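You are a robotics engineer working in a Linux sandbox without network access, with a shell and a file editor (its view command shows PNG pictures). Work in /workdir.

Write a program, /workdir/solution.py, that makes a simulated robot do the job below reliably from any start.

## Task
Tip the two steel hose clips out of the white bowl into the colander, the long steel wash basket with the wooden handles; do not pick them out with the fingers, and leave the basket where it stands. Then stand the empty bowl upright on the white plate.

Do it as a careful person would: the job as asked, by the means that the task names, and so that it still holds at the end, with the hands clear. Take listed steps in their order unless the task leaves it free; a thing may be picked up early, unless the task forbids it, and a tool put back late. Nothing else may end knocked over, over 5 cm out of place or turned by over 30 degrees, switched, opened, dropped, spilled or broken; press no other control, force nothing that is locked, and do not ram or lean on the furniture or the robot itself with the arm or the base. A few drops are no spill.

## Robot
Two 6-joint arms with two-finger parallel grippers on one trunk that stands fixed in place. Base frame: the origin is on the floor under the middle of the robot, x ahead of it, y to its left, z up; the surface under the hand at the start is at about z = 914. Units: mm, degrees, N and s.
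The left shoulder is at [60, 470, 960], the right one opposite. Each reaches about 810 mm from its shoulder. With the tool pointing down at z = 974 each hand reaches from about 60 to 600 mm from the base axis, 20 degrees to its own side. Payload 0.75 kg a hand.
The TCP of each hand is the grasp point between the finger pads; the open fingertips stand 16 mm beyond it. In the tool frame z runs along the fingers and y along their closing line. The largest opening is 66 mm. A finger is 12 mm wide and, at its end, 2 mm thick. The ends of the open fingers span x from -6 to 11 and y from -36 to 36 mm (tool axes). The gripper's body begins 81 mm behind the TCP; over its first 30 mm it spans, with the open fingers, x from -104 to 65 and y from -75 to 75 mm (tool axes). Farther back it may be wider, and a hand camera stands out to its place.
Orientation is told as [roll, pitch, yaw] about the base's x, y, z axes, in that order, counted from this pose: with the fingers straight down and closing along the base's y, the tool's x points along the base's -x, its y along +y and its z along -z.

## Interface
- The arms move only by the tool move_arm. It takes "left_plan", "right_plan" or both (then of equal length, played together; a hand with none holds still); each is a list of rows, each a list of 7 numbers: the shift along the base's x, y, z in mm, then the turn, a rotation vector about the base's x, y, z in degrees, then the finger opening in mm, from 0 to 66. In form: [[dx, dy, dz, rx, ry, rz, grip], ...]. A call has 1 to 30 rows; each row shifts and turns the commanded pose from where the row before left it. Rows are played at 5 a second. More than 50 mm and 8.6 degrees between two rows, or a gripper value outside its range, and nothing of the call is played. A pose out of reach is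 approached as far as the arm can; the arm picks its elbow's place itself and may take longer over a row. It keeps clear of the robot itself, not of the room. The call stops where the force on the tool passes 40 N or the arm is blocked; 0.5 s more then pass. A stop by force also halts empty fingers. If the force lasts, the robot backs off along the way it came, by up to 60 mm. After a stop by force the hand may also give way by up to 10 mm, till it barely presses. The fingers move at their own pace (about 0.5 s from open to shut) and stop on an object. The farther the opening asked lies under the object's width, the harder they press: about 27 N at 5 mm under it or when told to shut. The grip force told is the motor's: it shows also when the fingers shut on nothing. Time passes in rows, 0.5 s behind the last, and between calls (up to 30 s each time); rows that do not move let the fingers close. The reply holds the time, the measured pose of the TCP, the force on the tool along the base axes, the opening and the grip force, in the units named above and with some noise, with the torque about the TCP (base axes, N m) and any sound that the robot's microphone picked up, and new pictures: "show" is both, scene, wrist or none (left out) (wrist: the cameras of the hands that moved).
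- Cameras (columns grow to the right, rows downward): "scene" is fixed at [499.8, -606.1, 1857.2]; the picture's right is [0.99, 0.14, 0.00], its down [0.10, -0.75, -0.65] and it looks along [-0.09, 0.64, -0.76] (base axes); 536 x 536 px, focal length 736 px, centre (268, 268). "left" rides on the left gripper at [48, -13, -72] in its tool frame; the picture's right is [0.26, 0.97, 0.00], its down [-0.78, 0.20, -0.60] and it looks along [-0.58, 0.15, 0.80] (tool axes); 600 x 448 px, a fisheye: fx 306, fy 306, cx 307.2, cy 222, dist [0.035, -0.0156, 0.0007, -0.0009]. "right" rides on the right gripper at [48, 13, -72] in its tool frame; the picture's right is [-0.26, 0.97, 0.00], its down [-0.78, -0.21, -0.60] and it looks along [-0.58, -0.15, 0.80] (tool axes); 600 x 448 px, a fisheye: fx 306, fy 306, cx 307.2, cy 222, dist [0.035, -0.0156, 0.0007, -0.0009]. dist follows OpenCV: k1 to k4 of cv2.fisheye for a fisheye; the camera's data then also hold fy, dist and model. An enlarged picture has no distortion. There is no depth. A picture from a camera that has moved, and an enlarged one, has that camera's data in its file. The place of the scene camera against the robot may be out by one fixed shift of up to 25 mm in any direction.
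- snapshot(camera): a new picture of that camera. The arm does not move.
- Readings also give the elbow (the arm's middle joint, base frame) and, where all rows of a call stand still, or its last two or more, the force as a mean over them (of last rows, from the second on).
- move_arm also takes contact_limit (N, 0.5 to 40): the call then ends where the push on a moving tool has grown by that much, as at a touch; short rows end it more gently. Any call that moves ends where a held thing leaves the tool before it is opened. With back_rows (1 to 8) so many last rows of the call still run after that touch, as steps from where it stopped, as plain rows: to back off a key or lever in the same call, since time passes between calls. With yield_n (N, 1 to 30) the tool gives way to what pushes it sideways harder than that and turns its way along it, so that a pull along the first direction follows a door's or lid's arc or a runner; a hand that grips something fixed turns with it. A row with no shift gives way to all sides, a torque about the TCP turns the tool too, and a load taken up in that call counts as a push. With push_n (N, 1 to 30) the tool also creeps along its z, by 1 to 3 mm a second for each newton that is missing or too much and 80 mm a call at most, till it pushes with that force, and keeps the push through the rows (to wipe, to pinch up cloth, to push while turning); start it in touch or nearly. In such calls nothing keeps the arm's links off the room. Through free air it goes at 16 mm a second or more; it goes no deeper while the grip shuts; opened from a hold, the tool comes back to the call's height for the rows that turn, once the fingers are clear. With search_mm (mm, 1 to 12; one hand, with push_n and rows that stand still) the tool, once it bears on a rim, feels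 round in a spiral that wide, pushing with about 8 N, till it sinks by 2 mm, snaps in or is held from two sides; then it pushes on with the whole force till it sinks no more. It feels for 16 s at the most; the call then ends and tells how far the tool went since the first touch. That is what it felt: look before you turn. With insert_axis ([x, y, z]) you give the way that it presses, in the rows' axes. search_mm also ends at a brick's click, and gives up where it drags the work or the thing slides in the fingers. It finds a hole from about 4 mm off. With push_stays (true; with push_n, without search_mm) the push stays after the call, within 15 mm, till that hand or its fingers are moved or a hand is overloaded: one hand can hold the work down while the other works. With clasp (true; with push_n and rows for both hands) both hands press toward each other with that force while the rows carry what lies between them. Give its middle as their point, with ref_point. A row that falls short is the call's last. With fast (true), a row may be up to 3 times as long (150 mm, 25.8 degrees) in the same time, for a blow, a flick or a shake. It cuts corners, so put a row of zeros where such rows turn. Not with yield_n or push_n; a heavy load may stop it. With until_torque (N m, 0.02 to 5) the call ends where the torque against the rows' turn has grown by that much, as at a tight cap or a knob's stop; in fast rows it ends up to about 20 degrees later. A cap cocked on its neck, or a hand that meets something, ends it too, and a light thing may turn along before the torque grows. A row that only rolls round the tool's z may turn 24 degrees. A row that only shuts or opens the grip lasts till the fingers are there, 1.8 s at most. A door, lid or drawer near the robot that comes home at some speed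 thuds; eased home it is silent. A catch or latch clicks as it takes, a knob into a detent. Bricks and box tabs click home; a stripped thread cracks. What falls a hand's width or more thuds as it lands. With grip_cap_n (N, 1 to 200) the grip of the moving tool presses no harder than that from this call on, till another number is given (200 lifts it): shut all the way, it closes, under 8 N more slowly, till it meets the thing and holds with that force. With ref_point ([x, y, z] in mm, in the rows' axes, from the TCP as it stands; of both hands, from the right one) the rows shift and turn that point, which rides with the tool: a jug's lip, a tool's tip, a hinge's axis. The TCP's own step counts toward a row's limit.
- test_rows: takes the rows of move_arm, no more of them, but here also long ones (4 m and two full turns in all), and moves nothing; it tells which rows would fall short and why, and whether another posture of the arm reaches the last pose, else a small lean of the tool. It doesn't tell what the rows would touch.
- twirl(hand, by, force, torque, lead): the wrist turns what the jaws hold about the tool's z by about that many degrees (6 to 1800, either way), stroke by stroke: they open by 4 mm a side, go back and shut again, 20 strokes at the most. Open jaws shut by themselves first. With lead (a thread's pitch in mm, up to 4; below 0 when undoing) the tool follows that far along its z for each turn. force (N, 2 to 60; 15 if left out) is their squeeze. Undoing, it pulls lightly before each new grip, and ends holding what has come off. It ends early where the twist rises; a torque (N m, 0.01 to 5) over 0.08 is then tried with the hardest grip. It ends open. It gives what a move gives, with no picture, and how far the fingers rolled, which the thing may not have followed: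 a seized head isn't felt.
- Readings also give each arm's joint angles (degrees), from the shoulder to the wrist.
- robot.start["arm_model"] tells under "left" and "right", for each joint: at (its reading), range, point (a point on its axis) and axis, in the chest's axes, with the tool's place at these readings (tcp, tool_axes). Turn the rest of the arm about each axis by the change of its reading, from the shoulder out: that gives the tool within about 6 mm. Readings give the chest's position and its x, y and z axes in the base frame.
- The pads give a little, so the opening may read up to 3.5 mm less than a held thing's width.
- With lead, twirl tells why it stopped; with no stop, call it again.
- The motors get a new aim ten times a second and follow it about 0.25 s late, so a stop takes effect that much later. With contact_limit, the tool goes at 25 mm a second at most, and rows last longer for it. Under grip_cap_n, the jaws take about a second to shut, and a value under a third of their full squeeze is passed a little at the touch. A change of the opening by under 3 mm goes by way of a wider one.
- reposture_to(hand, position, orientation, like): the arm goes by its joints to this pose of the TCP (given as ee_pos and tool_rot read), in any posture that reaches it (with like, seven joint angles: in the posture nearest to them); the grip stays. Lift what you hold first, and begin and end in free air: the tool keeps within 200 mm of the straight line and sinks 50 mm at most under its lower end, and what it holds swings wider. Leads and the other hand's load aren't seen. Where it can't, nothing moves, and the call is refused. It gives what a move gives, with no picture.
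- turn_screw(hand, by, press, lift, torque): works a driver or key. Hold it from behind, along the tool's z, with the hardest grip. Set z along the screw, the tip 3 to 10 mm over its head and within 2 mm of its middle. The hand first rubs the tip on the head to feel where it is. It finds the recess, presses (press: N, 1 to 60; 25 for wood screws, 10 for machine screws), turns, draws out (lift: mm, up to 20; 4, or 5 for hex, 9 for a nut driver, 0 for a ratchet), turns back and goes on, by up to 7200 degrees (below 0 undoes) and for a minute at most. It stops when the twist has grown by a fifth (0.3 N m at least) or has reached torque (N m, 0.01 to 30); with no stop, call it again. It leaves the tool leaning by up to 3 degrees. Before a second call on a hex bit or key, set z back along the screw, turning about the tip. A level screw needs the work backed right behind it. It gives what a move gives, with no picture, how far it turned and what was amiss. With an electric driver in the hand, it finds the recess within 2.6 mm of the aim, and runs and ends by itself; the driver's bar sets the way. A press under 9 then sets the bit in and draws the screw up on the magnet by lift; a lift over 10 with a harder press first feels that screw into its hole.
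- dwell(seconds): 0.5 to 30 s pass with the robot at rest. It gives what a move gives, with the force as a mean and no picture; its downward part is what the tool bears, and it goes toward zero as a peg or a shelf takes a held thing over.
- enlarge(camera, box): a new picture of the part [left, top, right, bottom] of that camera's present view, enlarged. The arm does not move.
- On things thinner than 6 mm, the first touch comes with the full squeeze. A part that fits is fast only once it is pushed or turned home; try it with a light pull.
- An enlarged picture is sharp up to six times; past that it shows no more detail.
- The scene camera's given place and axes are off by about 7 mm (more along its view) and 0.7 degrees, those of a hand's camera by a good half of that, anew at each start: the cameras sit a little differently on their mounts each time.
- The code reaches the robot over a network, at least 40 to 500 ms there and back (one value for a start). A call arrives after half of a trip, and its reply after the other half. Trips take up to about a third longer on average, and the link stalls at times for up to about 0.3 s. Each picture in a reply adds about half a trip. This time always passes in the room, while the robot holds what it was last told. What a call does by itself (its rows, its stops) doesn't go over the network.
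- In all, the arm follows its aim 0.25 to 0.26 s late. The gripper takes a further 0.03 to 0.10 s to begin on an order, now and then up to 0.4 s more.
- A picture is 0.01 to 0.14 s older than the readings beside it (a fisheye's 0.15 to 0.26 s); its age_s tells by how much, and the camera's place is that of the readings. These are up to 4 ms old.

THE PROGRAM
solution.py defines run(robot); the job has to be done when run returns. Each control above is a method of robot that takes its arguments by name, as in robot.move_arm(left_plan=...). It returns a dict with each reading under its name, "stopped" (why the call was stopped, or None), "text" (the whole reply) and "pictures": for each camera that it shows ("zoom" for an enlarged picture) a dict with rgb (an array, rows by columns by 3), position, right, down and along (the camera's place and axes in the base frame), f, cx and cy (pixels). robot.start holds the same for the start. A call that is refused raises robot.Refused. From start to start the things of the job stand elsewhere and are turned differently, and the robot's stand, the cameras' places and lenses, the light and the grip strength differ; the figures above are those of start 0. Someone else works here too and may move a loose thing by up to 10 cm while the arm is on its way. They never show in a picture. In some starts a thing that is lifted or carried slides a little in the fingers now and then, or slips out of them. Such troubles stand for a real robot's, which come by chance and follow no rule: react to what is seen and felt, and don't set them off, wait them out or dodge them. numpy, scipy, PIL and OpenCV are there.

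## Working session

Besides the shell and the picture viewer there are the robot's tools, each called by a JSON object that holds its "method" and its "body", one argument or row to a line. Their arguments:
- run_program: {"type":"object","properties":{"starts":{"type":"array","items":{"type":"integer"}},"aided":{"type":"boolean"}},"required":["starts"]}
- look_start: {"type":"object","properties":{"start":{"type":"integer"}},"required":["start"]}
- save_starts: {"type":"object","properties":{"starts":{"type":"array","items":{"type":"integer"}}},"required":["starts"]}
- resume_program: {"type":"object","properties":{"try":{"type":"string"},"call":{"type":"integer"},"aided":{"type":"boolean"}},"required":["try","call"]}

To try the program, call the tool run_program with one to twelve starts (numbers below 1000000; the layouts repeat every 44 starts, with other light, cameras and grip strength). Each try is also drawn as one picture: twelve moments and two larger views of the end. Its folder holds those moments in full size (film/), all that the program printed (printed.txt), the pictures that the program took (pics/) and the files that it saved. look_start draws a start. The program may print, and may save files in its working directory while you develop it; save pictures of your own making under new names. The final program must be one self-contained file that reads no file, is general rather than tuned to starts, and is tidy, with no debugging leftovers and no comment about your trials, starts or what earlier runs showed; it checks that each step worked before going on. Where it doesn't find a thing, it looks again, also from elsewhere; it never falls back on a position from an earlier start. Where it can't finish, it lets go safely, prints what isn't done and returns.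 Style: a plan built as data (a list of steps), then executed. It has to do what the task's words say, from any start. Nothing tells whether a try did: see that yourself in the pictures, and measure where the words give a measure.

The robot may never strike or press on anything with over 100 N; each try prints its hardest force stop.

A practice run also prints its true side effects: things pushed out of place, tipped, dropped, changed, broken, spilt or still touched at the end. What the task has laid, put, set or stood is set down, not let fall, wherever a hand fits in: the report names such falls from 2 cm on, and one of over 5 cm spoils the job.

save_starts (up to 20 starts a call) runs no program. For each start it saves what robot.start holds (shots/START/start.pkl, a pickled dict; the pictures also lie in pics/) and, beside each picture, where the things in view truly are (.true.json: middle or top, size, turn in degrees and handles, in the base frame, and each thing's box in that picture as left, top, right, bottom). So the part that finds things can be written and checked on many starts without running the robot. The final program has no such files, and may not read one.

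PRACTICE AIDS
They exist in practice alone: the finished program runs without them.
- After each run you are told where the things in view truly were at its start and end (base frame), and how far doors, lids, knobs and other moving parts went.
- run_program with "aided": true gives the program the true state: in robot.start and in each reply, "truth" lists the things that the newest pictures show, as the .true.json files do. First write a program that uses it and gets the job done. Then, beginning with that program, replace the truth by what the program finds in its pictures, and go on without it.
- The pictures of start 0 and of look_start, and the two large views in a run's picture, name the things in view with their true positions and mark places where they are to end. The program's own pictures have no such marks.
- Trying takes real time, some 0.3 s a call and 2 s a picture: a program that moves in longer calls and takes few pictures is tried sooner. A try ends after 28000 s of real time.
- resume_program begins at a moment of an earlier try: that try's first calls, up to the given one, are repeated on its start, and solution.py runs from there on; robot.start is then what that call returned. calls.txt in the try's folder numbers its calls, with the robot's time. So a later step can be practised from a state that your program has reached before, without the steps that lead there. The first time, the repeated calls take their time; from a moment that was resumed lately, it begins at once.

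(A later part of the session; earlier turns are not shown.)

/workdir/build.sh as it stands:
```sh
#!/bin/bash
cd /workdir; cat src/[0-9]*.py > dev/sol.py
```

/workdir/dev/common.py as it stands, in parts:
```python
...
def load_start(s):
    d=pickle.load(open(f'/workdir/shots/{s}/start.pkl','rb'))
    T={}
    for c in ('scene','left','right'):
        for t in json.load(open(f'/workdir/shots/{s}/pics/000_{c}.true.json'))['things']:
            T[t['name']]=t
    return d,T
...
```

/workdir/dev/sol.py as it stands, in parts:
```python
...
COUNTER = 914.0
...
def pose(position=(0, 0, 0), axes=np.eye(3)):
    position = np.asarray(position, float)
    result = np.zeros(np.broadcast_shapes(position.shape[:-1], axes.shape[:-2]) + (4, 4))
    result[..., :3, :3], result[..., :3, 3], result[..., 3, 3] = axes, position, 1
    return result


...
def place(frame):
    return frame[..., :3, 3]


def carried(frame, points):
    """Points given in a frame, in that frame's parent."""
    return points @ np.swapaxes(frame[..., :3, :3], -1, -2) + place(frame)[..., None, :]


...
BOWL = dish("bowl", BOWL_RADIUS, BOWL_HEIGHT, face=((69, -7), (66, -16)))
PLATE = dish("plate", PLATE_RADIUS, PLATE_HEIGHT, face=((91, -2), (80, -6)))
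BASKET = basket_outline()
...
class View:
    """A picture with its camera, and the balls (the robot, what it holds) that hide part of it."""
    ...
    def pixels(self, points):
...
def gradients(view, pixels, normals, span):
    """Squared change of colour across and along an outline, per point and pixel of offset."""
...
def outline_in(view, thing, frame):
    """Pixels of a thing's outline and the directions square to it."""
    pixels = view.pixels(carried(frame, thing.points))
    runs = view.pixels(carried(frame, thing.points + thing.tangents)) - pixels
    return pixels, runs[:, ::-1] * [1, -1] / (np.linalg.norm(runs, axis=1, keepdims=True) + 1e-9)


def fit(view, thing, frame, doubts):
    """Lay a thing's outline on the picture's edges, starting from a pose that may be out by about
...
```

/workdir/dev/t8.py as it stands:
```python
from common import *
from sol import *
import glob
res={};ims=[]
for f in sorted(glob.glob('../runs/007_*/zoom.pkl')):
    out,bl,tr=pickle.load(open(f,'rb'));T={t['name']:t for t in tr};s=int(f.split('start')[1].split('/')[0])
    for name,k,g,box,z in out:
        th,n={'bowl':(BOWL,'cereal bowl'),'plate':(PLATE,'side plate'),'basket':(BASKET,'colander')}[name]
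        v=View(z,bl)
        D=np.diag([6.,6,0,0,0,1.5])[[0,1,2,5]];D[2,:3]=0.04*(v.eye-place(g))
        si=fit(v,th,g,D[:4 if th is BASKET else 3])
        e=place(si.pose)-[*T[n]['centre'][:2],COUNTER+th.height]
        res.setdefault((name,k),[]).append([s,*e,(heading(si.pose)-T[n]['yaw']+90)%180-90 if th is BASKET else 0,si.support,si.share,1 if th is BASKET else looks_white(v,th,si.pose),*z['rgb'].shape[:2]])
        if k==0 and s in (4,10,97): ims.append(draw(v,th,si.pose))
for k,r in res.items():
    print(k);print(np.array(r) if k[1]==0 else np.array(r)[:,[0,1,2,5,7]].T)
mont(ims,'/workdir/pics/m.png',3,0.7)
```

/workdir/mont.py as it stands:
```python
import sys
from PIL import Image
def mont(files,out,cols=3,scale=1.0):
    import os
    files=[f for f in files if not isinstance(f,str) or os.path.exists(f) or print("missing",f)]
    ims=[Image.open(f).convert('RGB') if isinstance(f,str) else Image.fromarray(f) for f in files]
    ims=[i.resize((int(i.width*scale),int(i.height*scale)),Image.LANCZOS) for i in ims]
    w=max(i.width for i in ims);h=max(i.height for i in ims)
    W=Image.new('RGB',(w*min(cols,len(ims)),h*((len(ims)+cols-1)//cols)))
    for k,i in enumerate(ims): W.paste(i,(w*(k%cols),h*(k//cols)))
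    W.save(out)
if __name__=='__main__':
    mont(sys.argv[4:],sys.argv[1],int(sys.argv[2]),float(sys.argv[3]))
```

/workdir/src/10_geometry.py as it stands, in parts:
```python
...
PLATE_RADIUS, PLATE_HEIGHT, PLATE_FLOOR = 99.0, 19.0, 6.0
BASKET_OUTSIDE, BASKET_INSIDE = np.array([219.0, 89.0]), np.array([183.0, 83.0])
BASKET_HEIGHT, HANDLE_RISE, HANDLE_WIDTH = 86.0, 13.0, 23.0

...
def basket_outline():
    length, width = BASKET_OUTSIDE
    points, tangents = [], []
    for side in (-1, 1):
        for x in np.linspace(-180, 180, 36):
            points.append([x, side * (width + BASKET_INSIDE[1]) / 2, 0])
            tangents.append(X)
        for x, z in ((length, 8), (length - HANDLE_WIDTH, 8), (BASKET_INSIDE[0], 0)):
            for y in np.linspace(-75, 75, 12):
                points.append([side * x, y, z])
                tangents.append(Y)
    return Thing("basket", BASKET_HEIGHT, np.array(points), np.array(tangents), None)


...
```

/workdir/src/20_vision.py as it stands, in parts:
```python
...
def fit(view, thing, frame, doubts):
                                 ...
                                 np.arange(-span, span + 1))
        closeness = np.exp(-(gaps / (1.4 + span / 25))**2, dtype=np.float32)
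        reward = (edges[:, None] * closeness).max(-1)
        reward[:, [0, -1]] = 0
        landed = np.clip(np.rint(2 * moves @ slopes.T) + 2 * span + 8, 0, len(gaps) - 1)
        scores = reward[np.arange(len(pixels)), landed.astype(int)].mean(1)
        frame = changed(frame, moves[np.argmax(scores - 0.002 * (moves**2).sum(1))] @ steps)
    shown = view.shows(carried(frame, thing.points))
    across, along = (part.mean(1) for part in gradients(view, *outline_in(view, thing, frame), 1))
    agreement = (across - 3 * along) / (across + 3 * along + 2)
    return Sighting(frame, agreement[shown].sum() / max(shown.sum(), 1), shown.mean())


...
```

```bash
cd /workdir && cat > dev/t10.py <<'E'
from common import *
from sol import *
import glob
ims=[]
for s in (10,51,8,97,14,4):
    out,bl,tr=pickle.load(open(f'../runs/007_start{s}/zoom.pkl','rb'))
    name,k,g,box,z=out[4];th=BASKET
    v=View(z,bl)
    D=np.diag([6.,6,0,0,0,1.5])[[0,1,2,5]];D[2,:3]=0.04*(v.eye-place(g))
    si=fit(v,th,g,D)
    Xs,Ys=np.meshgrid(np.arange(-245,245,.625),np.arange(-115,115,.625))
    uv=v.pixels(carried(si.pose,np.stack([Xs,Ys,0*Xs],-1))).astype(np.float32)
    im=cv2.remap(np.array(z['rgb']),uv,None,cv2.INTER_CUBIC)
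    im=np.clip(im*(130/np.median(im)),0,255).astype(np.uint8)
    e=place(np.linalg.inv(si.pose)@pose(v.eye));print(s,e,si.support)
    P=e+(th.points-e)*(e[2]/(e[2]-th.points[:,2]))[:,None]
    a,b=(part.mean(1) for part in gradients(v,*outline_in(v,th,si.pose),1));ag=(a-3*b)/(a+3*b+2)
    for p,q in zip(P,ag): cv2.circle(im,(int((p[0]+245)/.625),int((p[1]+115)/.625)),2,(0,255,0) if q>.4 else (255,0,0),-1)
    ims.append(im)
mont(ims,'/workdir/pics/m.png',2,1)
E
cd dev; python t10.py
```

```text
10 [ 266.2  1166.54  813.76] 0.38533412085639107
51 [375.71 790.57 598.8 ] 0.4444437821706136
8 [-490.17  631.73  876.33] 0.48489676581488717
97 [ -53.27 1151.53  867.28] 0.48333016420022035
14 [  51.09 -485.04  782.97] 0.5236106978522407
4 [ 365.35 -600.51  735.  ] 0.765181647406684
```

View /workdir/pics/m.png

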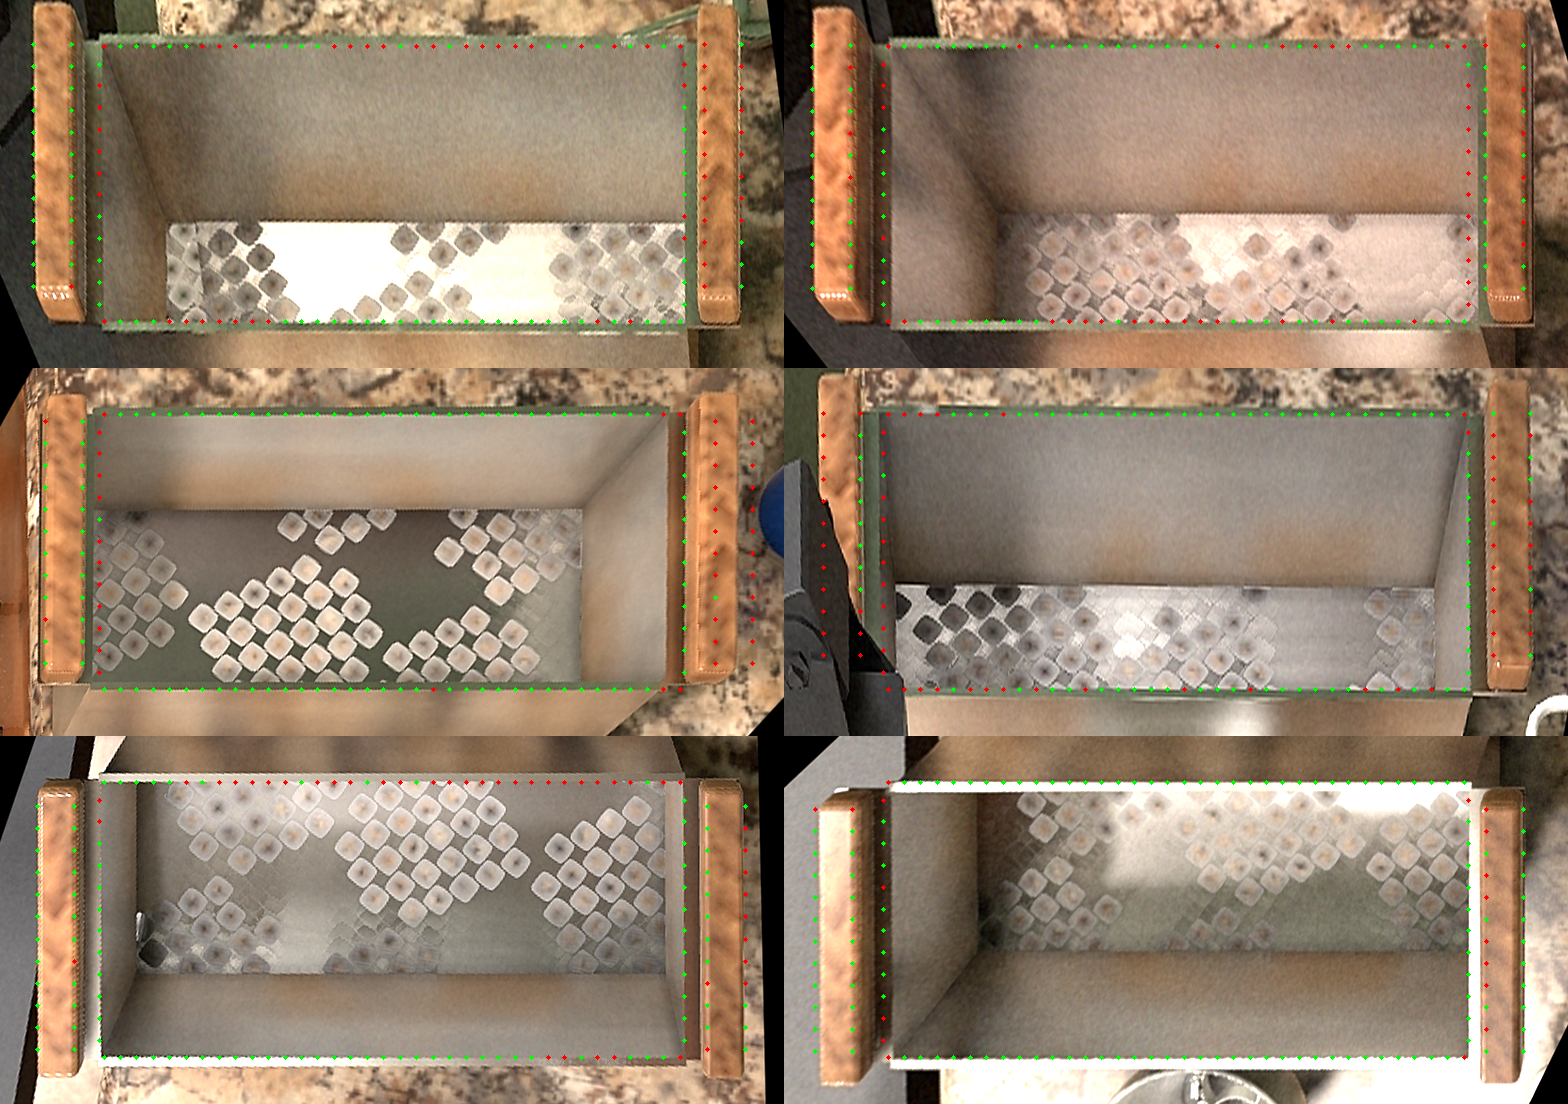

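```bash
cd /workdir && python - <<'E'
p='src/10_geometry.py';s=open(p).read()
s=s.replace("np.array([183.0, 83.0])","np.array([180.0, 83.0])")
s=s.replace('''        for x in np.linspace(-180, 180, 36):
            points.append([x, side * (width + BASKET_INSIDE[1]) / 2, 0])
            tangents.append(X)
''','''        for y in (width, BASKET_INSIDE[1]):
            for x in np.linspace(-2 * y, 2 * y, 20):
                points.append([x, side * y, 0])
                tangents.append(X)
''')
s=s.replace("86.0, 13.0, 23.0","86.0, 13.0, 25.0")
open(p,'w').write(s)
p='src/20_vision.py';s=open(p).read()
s=s.replace('''    across, along = (part.mean(1) for part in gradients(view, *outline_in(view, thing, frame), 1))
''','''    span = int(np.ceil(2.5 * view.picture["f"] / np.linalg.norm(place(frame) - view.eye)))
    across, along = np.mean(gradients(view, *outline_in(view, thing, frame), span), axis=-1)
''')
open(p,'w').write(s)
E
./build.sh; cd dev; python t9.py & python t8.py | grep -v '^ *$' > /tmp/o8; wait; cat /tmp/o8
```

```text
60 
 [  0.     0.   -20.26 -38.56 -11.16   0.11   0.26   0.81   0.4    0.1    0.03   0.06] 
 [53.5   0.    0.24  0.1  11.23  2.21  0.42  1.    0.74  0.7   0.07  0.25] 
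 [107.     0.    43.3   45.88  39.42   6.37   0.75   1.     0.92   0.89   0.09   0.47]
[[ 61.     0.     8.31  -8.2    1.39   2.47   0.26   0.97   0.82   0.8    0.09   0.35]
 [ 50.     0.     1.38   1.38  -1.03   3.75   0.28   1.     0.78   0.76   0.09   0.31]
 [ 46.     0.    15.49   6.96  11.34   3.     0.28   0.93   0.7    0.63   0.07   0.28]
 [ 58.     0.    11.56  -4.63   6.6    3.4    0.29   1.     0.7    0.67   0.08   0.26]
 [102.     0.    23.89   9.87   7.89   1.44   0.29   1.     0.77   0.75   0.07   0.2 ]]
[[104.     0.   -19.79  10.37  20.03   1.83   0.65   1.     0.4    0.1    0.03   0.27]
 [  6.     0.    27.43  -3.94   6.72   1.14   0.68   0.98   0.46   0.38   0.05   0.17]
 [  4.     0.    -7.09  -5.87   6.21   1.58   0.75   1.     0.48   0.41   0.04   0.23]
 [ 53.     0.     3.78   7.52  21.99   4.55   0.59   1.     0.59   0.43   0.05   0.33]
 [ 13.     0.   -20.26  10.36  22.31   1.67   0.36   1.     0.79   0.45   0.03   0.25]]
wrong
[[  62.      1.    326.2   338.45   -5.93    1.66    0.48    0.57    0.19    0.18    0.09    0.06]
 [  10.      2.    369.    362.06  -34.73    2.      0.42    0.54    0.39    0.2     0.1     0.2 ]
 [  62.      2.    327.37  293.13    4.41    1.91    0.41    0.6     0.09    0.04    0.03    0.06]
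 [  52.      1.    343.09  437.12   -4.66    2.12    0.4     0.61    0.34    0.2     0.05    0.22]
 [  52.      2.    342.24  388.63   -8.04    4.69    0.29    0.64    0.3     0.23    0.03    0.22]
 [ 102.      1.     27.63   84.03  -18.66    4.74    0.29    1.      0.67    0.63    0.06    0.2 ]
 [  16.      1.    370.03  324.45  -13.98    3.98    0.26    1.      0.43    0.39    0.11    0.22]
 [  55.      2.    -23.53   81.3    -0.6    10.46    0.22    1.      0.75    0.5     0.09    0.22]
 [ 107.      2.    342.93  231.52  -18.57    2.43    0.14    1.      0.55    0.5     0.07    0.45]
 [ 106.      1.     77.74  274.11   16.95    0.28    0.12    1.      0.28    0.2     0.04    0.39]
 [  89.      1.   -235.53  272.35  -14.31    4.38    0.11    1.      0.59    0.35    0.05    0.11]
 [  46.      2.    101.53  282.86   25.62    1.48    0.09    1.      0.1    -0.07    0.03    0.28]
 [  94.      1.    323.42  341.27    1.56   10.29    0.08    0.99    0.36    0.29    0.14    0.31]
 [  50.      2.    316.38  357.26  -42.43    1.56    0.08    1.      0.41    0.32    0.1     0.31]]
('bowl', 0)
[[  1.    35.48   0.76  13.7    0.     0.88   1.     1.   536.   536.  ]
 [ 10.    15.55  -2.69  25.11   0.     0.86   1.     1.   536.   536.  ]
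 [ 14.    -9.57  17.14  15.56   0.     0.89   1.     1.   536.   536.  ]
 [  4.   -13.16  12.31 -15.15   0.     0.81   1.     1.   536.   536.  ]
 [ 46.    19.96  12.61  -0.02   0.     0.86   1.     1.   536.   536.  ]
 [ 51.    13.08  12.62  14.22   0.     0.91   1.     1.   536.   536.  ]
 [ 52.     8.78  -9.13  10.29   0.     0.8    0.91   1.   536.   536.  ]
 [  6.    20.91  16.49 -15.92   0.     0.83   1.     1.   536.   536.  ]
 [  8.    29.93   1.79  16.46   0.     0.94   1.     1.   536.   536.  ]
 [  9.   -11.06  21.76  -7.22   0.     0.8    1.     1.   536.   536.  ]
 [ 93.    -4.74  19.6    8.29   0.     0.91   1.     1.   536.   536.  ]
 [ 97.    -5.93 -21.54 -26.8    0.     0.92   0.74   1.   536.   536.  ]]
('bowl', 1)
[[   1.     10.     14.      4.     46.     51.     52.      6.      8.      9.     93.     97.  ]
 [-169.65  -71.45  -75.35   26.71 -165.67   -7.29  -95.08   33.62 -199.67  -37.64 -226.6   -99.42]
 [  55.27  408.33    4.77   -1.29  -15.4   349.27  387.53    7.21  322.42  -40.44  220.46  403.91]
 [   0.88    0.89    0.81    0.75    0.75    0.84    0.87    0.73    0.93    0.65    0.9     0.88]
 [   1.      1.      1.      1.      1.      1.      1.      1.      1.      1.      1.      1.  ]]
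('plate', 0)
[[  1.    28.83 -15.37  27.4    0.     0.9    1.     1.   536.   536.  ]
 [ 10.    17.14   4.35  31.12   0.     0.91   1.     1.   536.   536.  ]
 [ 14.   -12.95   5.78  26.13   0.     0.82   1.     1.   536.   536.  ]
 [  4.    -6.54  -5.08  -2.03   0.     0.74   1.     1.   536.   536.  ]
 [ 46.    14.94  -3.35  14.91   0.     0.8    1.     1.   536.   536.  ]
 [ 51.    15.96  14.52  17.89   0.     0.85   0.93   1.   536.   536.  ]
 [ 52.    12.85 -11.35   7.27   0.     0.88   1.     1.   536.   536.  ]
 [  6.    30.45  -0.64  -2.59   0.     0.74   1.     1.   536.   536.  ]
 [  8.    26.69  -1.75  21.17   0.     0.94   0.53   1.   536.   536.  ]
 [  9.    -5.47  -2.67  13.11   0.     0.68   1.     1.   536.   536.  ]
 [ 93.    -2.17  18.57   9.06   0.     0.91   0.57   1.   536.   536.  ]
 [ 97.    -5.75  -8.04 -12.63   0.     0.9    1.     1.   536.   536.  ]]
('plate', 1)
[[   1.     10.     14.      4.     46.     51.     52.      6.      8.      9.     93.     97.  ]
 [ 199.84  147.46   28.34   -0.67   14.86   70.2   142.82   79.17  197.03   12.06  209.51  101.71]
 [-213.27 -352.87 -225.36  -22.24   -3.61 -304.93 -447.11 -112.76 -345.99  -77.12 -237.41 -406.1 ]
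 [   0.27    0.04    0.13    0.13    0.78    0.06    0.3     0.15   -0.07    0.1     0.2     0.46]
 [   1.      1.      0.      1.      1.      1.      1.      1.      1.      1.      1.      1.  ]]
('basket', 0)
[[  1.    13.84 -12.84  40.15  -0.68   0.37   0.93   1.   536.   536.  ]
 [ 10.    15.    12.67  32.7   -0.23   0.32   1.     1.   536.   536.  ]
 [ 14.   -12.44  -7.    42.25   0.97   0.33   1.     1.   536.   536.  ]
 [  4.     0.85 -14.64  10.67  -0.1    0.65   1.     1.   536.   536.  ]
 [ 46.     9.37  -5.47  13.13  -0.34   0.28   0.93   1.   536.   536.  ]
 [ 51.     9.33  20.84  14.71   0.16   0.4    1.     1.   536.   536.  ]
 [ 52.     4.91 -15.01   4.05  -0.23   0.39   1.     1.   536.   536.  ]
 [  6.    32.5  -11.15   9.09  -0.5    0.61   0.98   1.   536.   536.  ]
 [  8.    25.39  12.99  25.46   0.2    0.4    1.     1.   536.   536.  ]
 [  9.    -4.85 -16.12  26.34  -0.15   0.52   1.     1.   536.   536.  ]
 [ 93.   -20.61  29.63  21.19  -0.12   0.28   1.     1.   536.   536.  ]
 [ 97.   -17.14  18.04   0.32   0.23   0.43   0.8    1.   536.   536.  ]]
('basket', 1)
[[  1.    10.    14.     4.    46.    51.    52.     6.     8.     9.    93.    97.  ]
 [ -7.98  24.16  29.53  23.3  -13.78  36.92 346.88  55.26 -13.83  26.   -40.89 -42.38]
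 [-19.5  -74.74 -14.87 -17.45 170.28  34.64 431.75 -14.42  17.62 -18.98  29.88  15.9 ]
 [  0.34  -0.02   0.22   0.39   0.05   0.17   0.44   0.42   0.3    0.36   0.26   0.35]
 [  1.     1.     1.     1.     1.     1.     1.     1.     1.     1.     1.     1.  ]]
```

```bash
cd /workdir && python - <<'E'
p='src/20_vision.py';s=open(p).read()
s=s.replace('''    across, along = np.mean(gradients(view, *outline_in(view, thing, frame), span), axis=-1)
    agreement = (across - 3 * along) / (across + 3 * along + 2)
''','''    across, along = gradients(view, *outline_in(view, thing, frame), span)
    agreement = ((across - 8 * along) / (across + 8 * along + 2)).max(1)
''').replace("np.ceil(2.5 *","np.ceil(1.5 *")
open(p,'w').write(s)
E
./build.sh; cd dev; python t9.py & python t8.py | grep -v '^ *$' > /tmp/o8; wait; cut -c1-110 /tmp/o8 | awk '/^\(/{k=$0; print; next} k~/, 0/{gsub(/[][]/,""); printf "%s ", $6; next} {print}'
```

```text
60 
 [  0.     0.   -20.26 -38.56 -11.16   0.11   0.33   0.81   0.4    0.1    0.03   0.06] 
 [53.5   0.    0.24  0.1  11.23  2.21  0.52  1.    0.74  0.7   0.07  0.25] 
 [107.     0.    43.3   45.88  39.42   6.37   0.76   1.     0.92   0.89   0.09   0.47]
[[ 61.     0.     8.31  -8.2    1.39   2.47   0.33   0.97   0.82   0.8    0.09   0.35]
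 [ 50.     0.     1.38   1.38  -1.03   3.75   0.33   1.     0.78   0.76   0.09   0.31]
 [ 46.     0.    15.49   6.96  11.34   3.     0.34   0.93   0.7    0.63   0.07   0.28]
 [ 17.     0.     0.1    0.8    2.77   2.42   0.37   1.     0.76   0.74   0.07   0.21]
 [ 62.     0.    17.49 -38.56  39.42   0.76   0.39   1.     0.62   0.6    0.08   0.06]]
[[104.     0.   -19.79  10.37  20.03   1.83   0.63   1.     0.4    0.1    0.03   0.27]
 [  6.     0.    27.43  -3.94   6.72   1.14   0.76   0.98   0.46   0.38   0.05   0.17]
 [  4.     0.    -7.09  -5.87   6.21   1.58   0.76   1.     0.48   0.41   0.04   0.23]
 [ 53.     0.     3.78   7.52  21.99   4.55   0.7    1.     0.59   0.43   0.05   0.33]
 [ 13.     0.   -20.26  10.36  22.31   1.67   0.47   1.     0.79   0.45   0.03   0.25]]
wrong
[[ 62.     1.   326.2  338.45  -5.93   1.66   0.69   0.57   0.19   0.18   0.09   0.06]
 [ 62.     2.   327.37 293.13   4.41   1.91   0.6    0.6    0.09   0.04   0.03   0.06]
 [ 52.     1.   343.09 437.12  -4.66   2.12   0.57   0.61   0.34   0.2    0.05   0.22]
 [ 10.     2.   369.   362.06 -34.73   2.     0.51   0.54   0.39   0.2    0.1    0.2 ]
 [ 52.     2.   342.24 388.63  -8.04   4.69   0.39   0.64   0.3    0.23   0.03   0.22]
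 [102.     1.    27.63  84.03 -18.66   4.74   0.3    1.     0.67   0.63   0.06   0.2 ]
 [ 94.     1.   323.42 341.27   1.56  10.29   0.29   0.99   0.36   0.29   0.14   0.31]
 [ 16.     1.   370.03 324.45 -13.98   3.98   0.28   1.     0.43   0.39   0.11   0.22]
 [ 55.     2.   -23.53  81.3   -0.6   10.46   0.27   1.     0.75   0.5    0.09   0.22]
 [ 58.     2.   368.25 424.49  42.97   2.51   0.22   1.     0.26   0.2    0.14   0.26]
 [106.     2.   315.84 284.71 -38.49   4.38   0.21   1.     0.44   0.39   0.1    0.39]
 [ 50.     2.   316.38 357.26 -42.43   1.56   0.19   1.     0.41   0.32   0.1    0.31]
 [107.     2.   342.93 231.52 -18.57   2.43   0.19   1.     0.55   0.5    0.07   0.45]
 [  3.     2.   306.02 377.62   5.24   6.02   0.18   1.     0.34   0.28   0.08   0.35]]
('bowl', 0)
0.96 0.96 0.96 0.94 0.94 0.95 0.85 0.94 0.97 0.93 0.96 0.94 ('bowl', 1)
[[   1.     10.     14.      4.     46.     51.     52.      6.      8.      9.     93.     97.  ]
 [-169.65  -71.45  -75.35   26.71 -165.67   -7.29  -95.08   33.62 -199.67  -37.64 -226.6   -99.42]
 [  55.27  408.33    4.77   -1.29  -15.4   349.27  387.53    7.21  322.42  -40.44  220.46  403.91]
 [   0.84    0.97    0.93    0.92    0.94    0.94    0.97    0.94    0.98    0.95    0.93    0.95]
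 [   1.      1.      1.      1.      1.      1.      1.      1.      1.      1.      1.      1.  ]]
('plate', 0)
0.86 0.97 0.91 0.86 0.93 0.94 0.95 0.92 0.97 0.93 0.93 0.95 ('plate', 1)
[[   1.     10.     14.      4.     46.     51.     52.      6.      8.      9.     93.     97.  ]
 [ 199.84  147.46   28.34   -0.67   14.86   70.2   142.82   79.17  197.03   12.06  209.51  101.71]
 [-213.27 -352.87 -225.36  -22.24   -3.61 -304.93 -447.11 -112.76 -345.99  -77.12 -237.41 -406.1 ]
 [   0.25    0.14    0.17    0.13    0.93    0.13    0.3     0.28   -0.      0.15    0.28    0.4 ]
 [   1.      1.      0.      1.      1.      1.      1.      1.      1.      1.      1.      1.  ]]
('basket', 0)
0.65 0.37 0.43 0.66 0.44 0.53 0.54 0.62 0.62 0.56 0.51 0.55 ('basket', 1)
[[  1.    10.    14.     4.    46.    51.    52.     6.     8.     9.    93.    97.  ]
 [ -7.98  24.16  29.53  23.3  -13.78  36.92 346.88  55.26 -13.83  26.   -40.89 -42.38]
 [-19.5  -74.74 -14.87 -17.45 170.28  34.64 431.75 -14.42  17.62 -18.98  29.88  15.9 ]
 [  0.5    0.04   0.32   0.42   0.15   0.28   0.68   0.47   0.46   0.38   0.45   0.45]
 [  1.     1.     1.     1.     1.     1.     1.     1.     1.     1.     1.     1.  ]]
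```

```bash
cd /workdir/dev && cat > t11.py <<'E'
from common import *
from sol import *
import glob
R=[]
for f in sorted(glob.glob('../runs/007_*/zoom.pkl')):
    out,bl,tr=pickle.load(open(f,'rb'));T={t['name']:t for t in tr};s=int(f.split('start')[1].split('/')[0])
    d,_=load_start(s);P=[];Q=[]
    for name,k,g,box,z in out:
        if k: continue
        th,n={'bowl':(BOWL,'cereal bowl'),'plate':(PLATE,'side plate'),'basket':(BASKET,'colander')}[name]
        v=View(z if th is not BASKET else d['pictures']['scene'],bl)
        D=np.diag([6.,6,0,0,0,1.5])[[0,1,2,5]];D[2,:3]=0.035*(v.eye-place(g))
        P.append(place(fit(v,th,g,D[:4 if th is BASKET else 3]).pose));Q.append([*T[n]['centre'][:2],COUNTER+th.height])
    P=np.array(P);Q=np.array(Q);row=[s]
    for dz in (0,(P-Q)[1,2],(P-Q)[0,2],(P-Q)[:,2].mean()-5):
        p=v.eye+(P-v.eye)*((Q[:,2]+dz-v.eye[2])/(P[:,2]-v.eye[2]))[:,None];e=(p-Q)[:,:2]
        row+=list((e[1:]-e[0]).ravel())
    R.append(row)
R=np.array(R);np.set_printoptions(precision=0);print(R);np.set_printoptions(precision=1);print(np.sqrt((R**2).mean(0)))
E
python t11.py
```

```text
[[  1.  -4.   4.  -2.  -6.   1.  -6.  -2.   5.  -2.  -0.  -2.  -2.  -1.  -2.  -2.   1.]
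 [ 10.  -3.  11.  -3.  -6.   1.   1.  -1.   5.   0.   3.  -2.   3.   0.   3.  -2.   2.]
 [ 14.  -5.   5.  -2. -16.  -3.  -1.  -1.  -7.  -3.   1.  -1. -11.  -4.   1.  -2. -11.]
 [  4.   0.  -4.  -0.  -3.   0.  -4.  -0.  -3.  -1.  -0.  -0.  -7.  -0.  -2.  -0.  -5.]
 [ 46.  -1.   5.  -5.  -6.   2.   1.  -5.  -3.  -2.   6.  -5.  -7.  -1.   4.  -5.  -5.]
 [ 51.  -0.   6.  -6.   2.   2.  -1.  -5.  10.   2.  -0.  -5.   8.   1.   2.  -6.   6.]
 [ 52.   3.   4.  -4.   2.   4.   0.  -3.   5.   4.  -1.  -3.   6.   3.   2.  -4.   3.]
 [  6.   3.  -4.  -1.  -3.   3.  -3.  -1.  -4.   1.   1.  -1.  -8.   2.  -1.  -1.  -6.]
 [  8.  -4.   1.   3.   1.  -0.  -6.   3.   7.  -1.  -4.   3.   5.  -1.  -3.   3.   5.]
 [  9.  -1.   1.  -0.  -7.   1.  -2.  -0.  -5.  -2.   2.  -0.  -9.  -1.  -0.  -0.  -6.]
 [ 93.   2.   1.  -2.   1.   3.  -1.  -2.   4.   3.  -1.  -2.   3.   2.   1.  -2.   2.]
 [ 97.   3.  -6.  -6.  10.   1.  -3.  -6.   8.   0.   1.  -6.   5.   0.  -0.  -6.   6.]]
[46.5  2.8  5.1  3.5  6.8  2.1  3.1  3.1  5.8  2.1  2.3  3.2  6.6  1.8  2.3  3.3  5.6]
```

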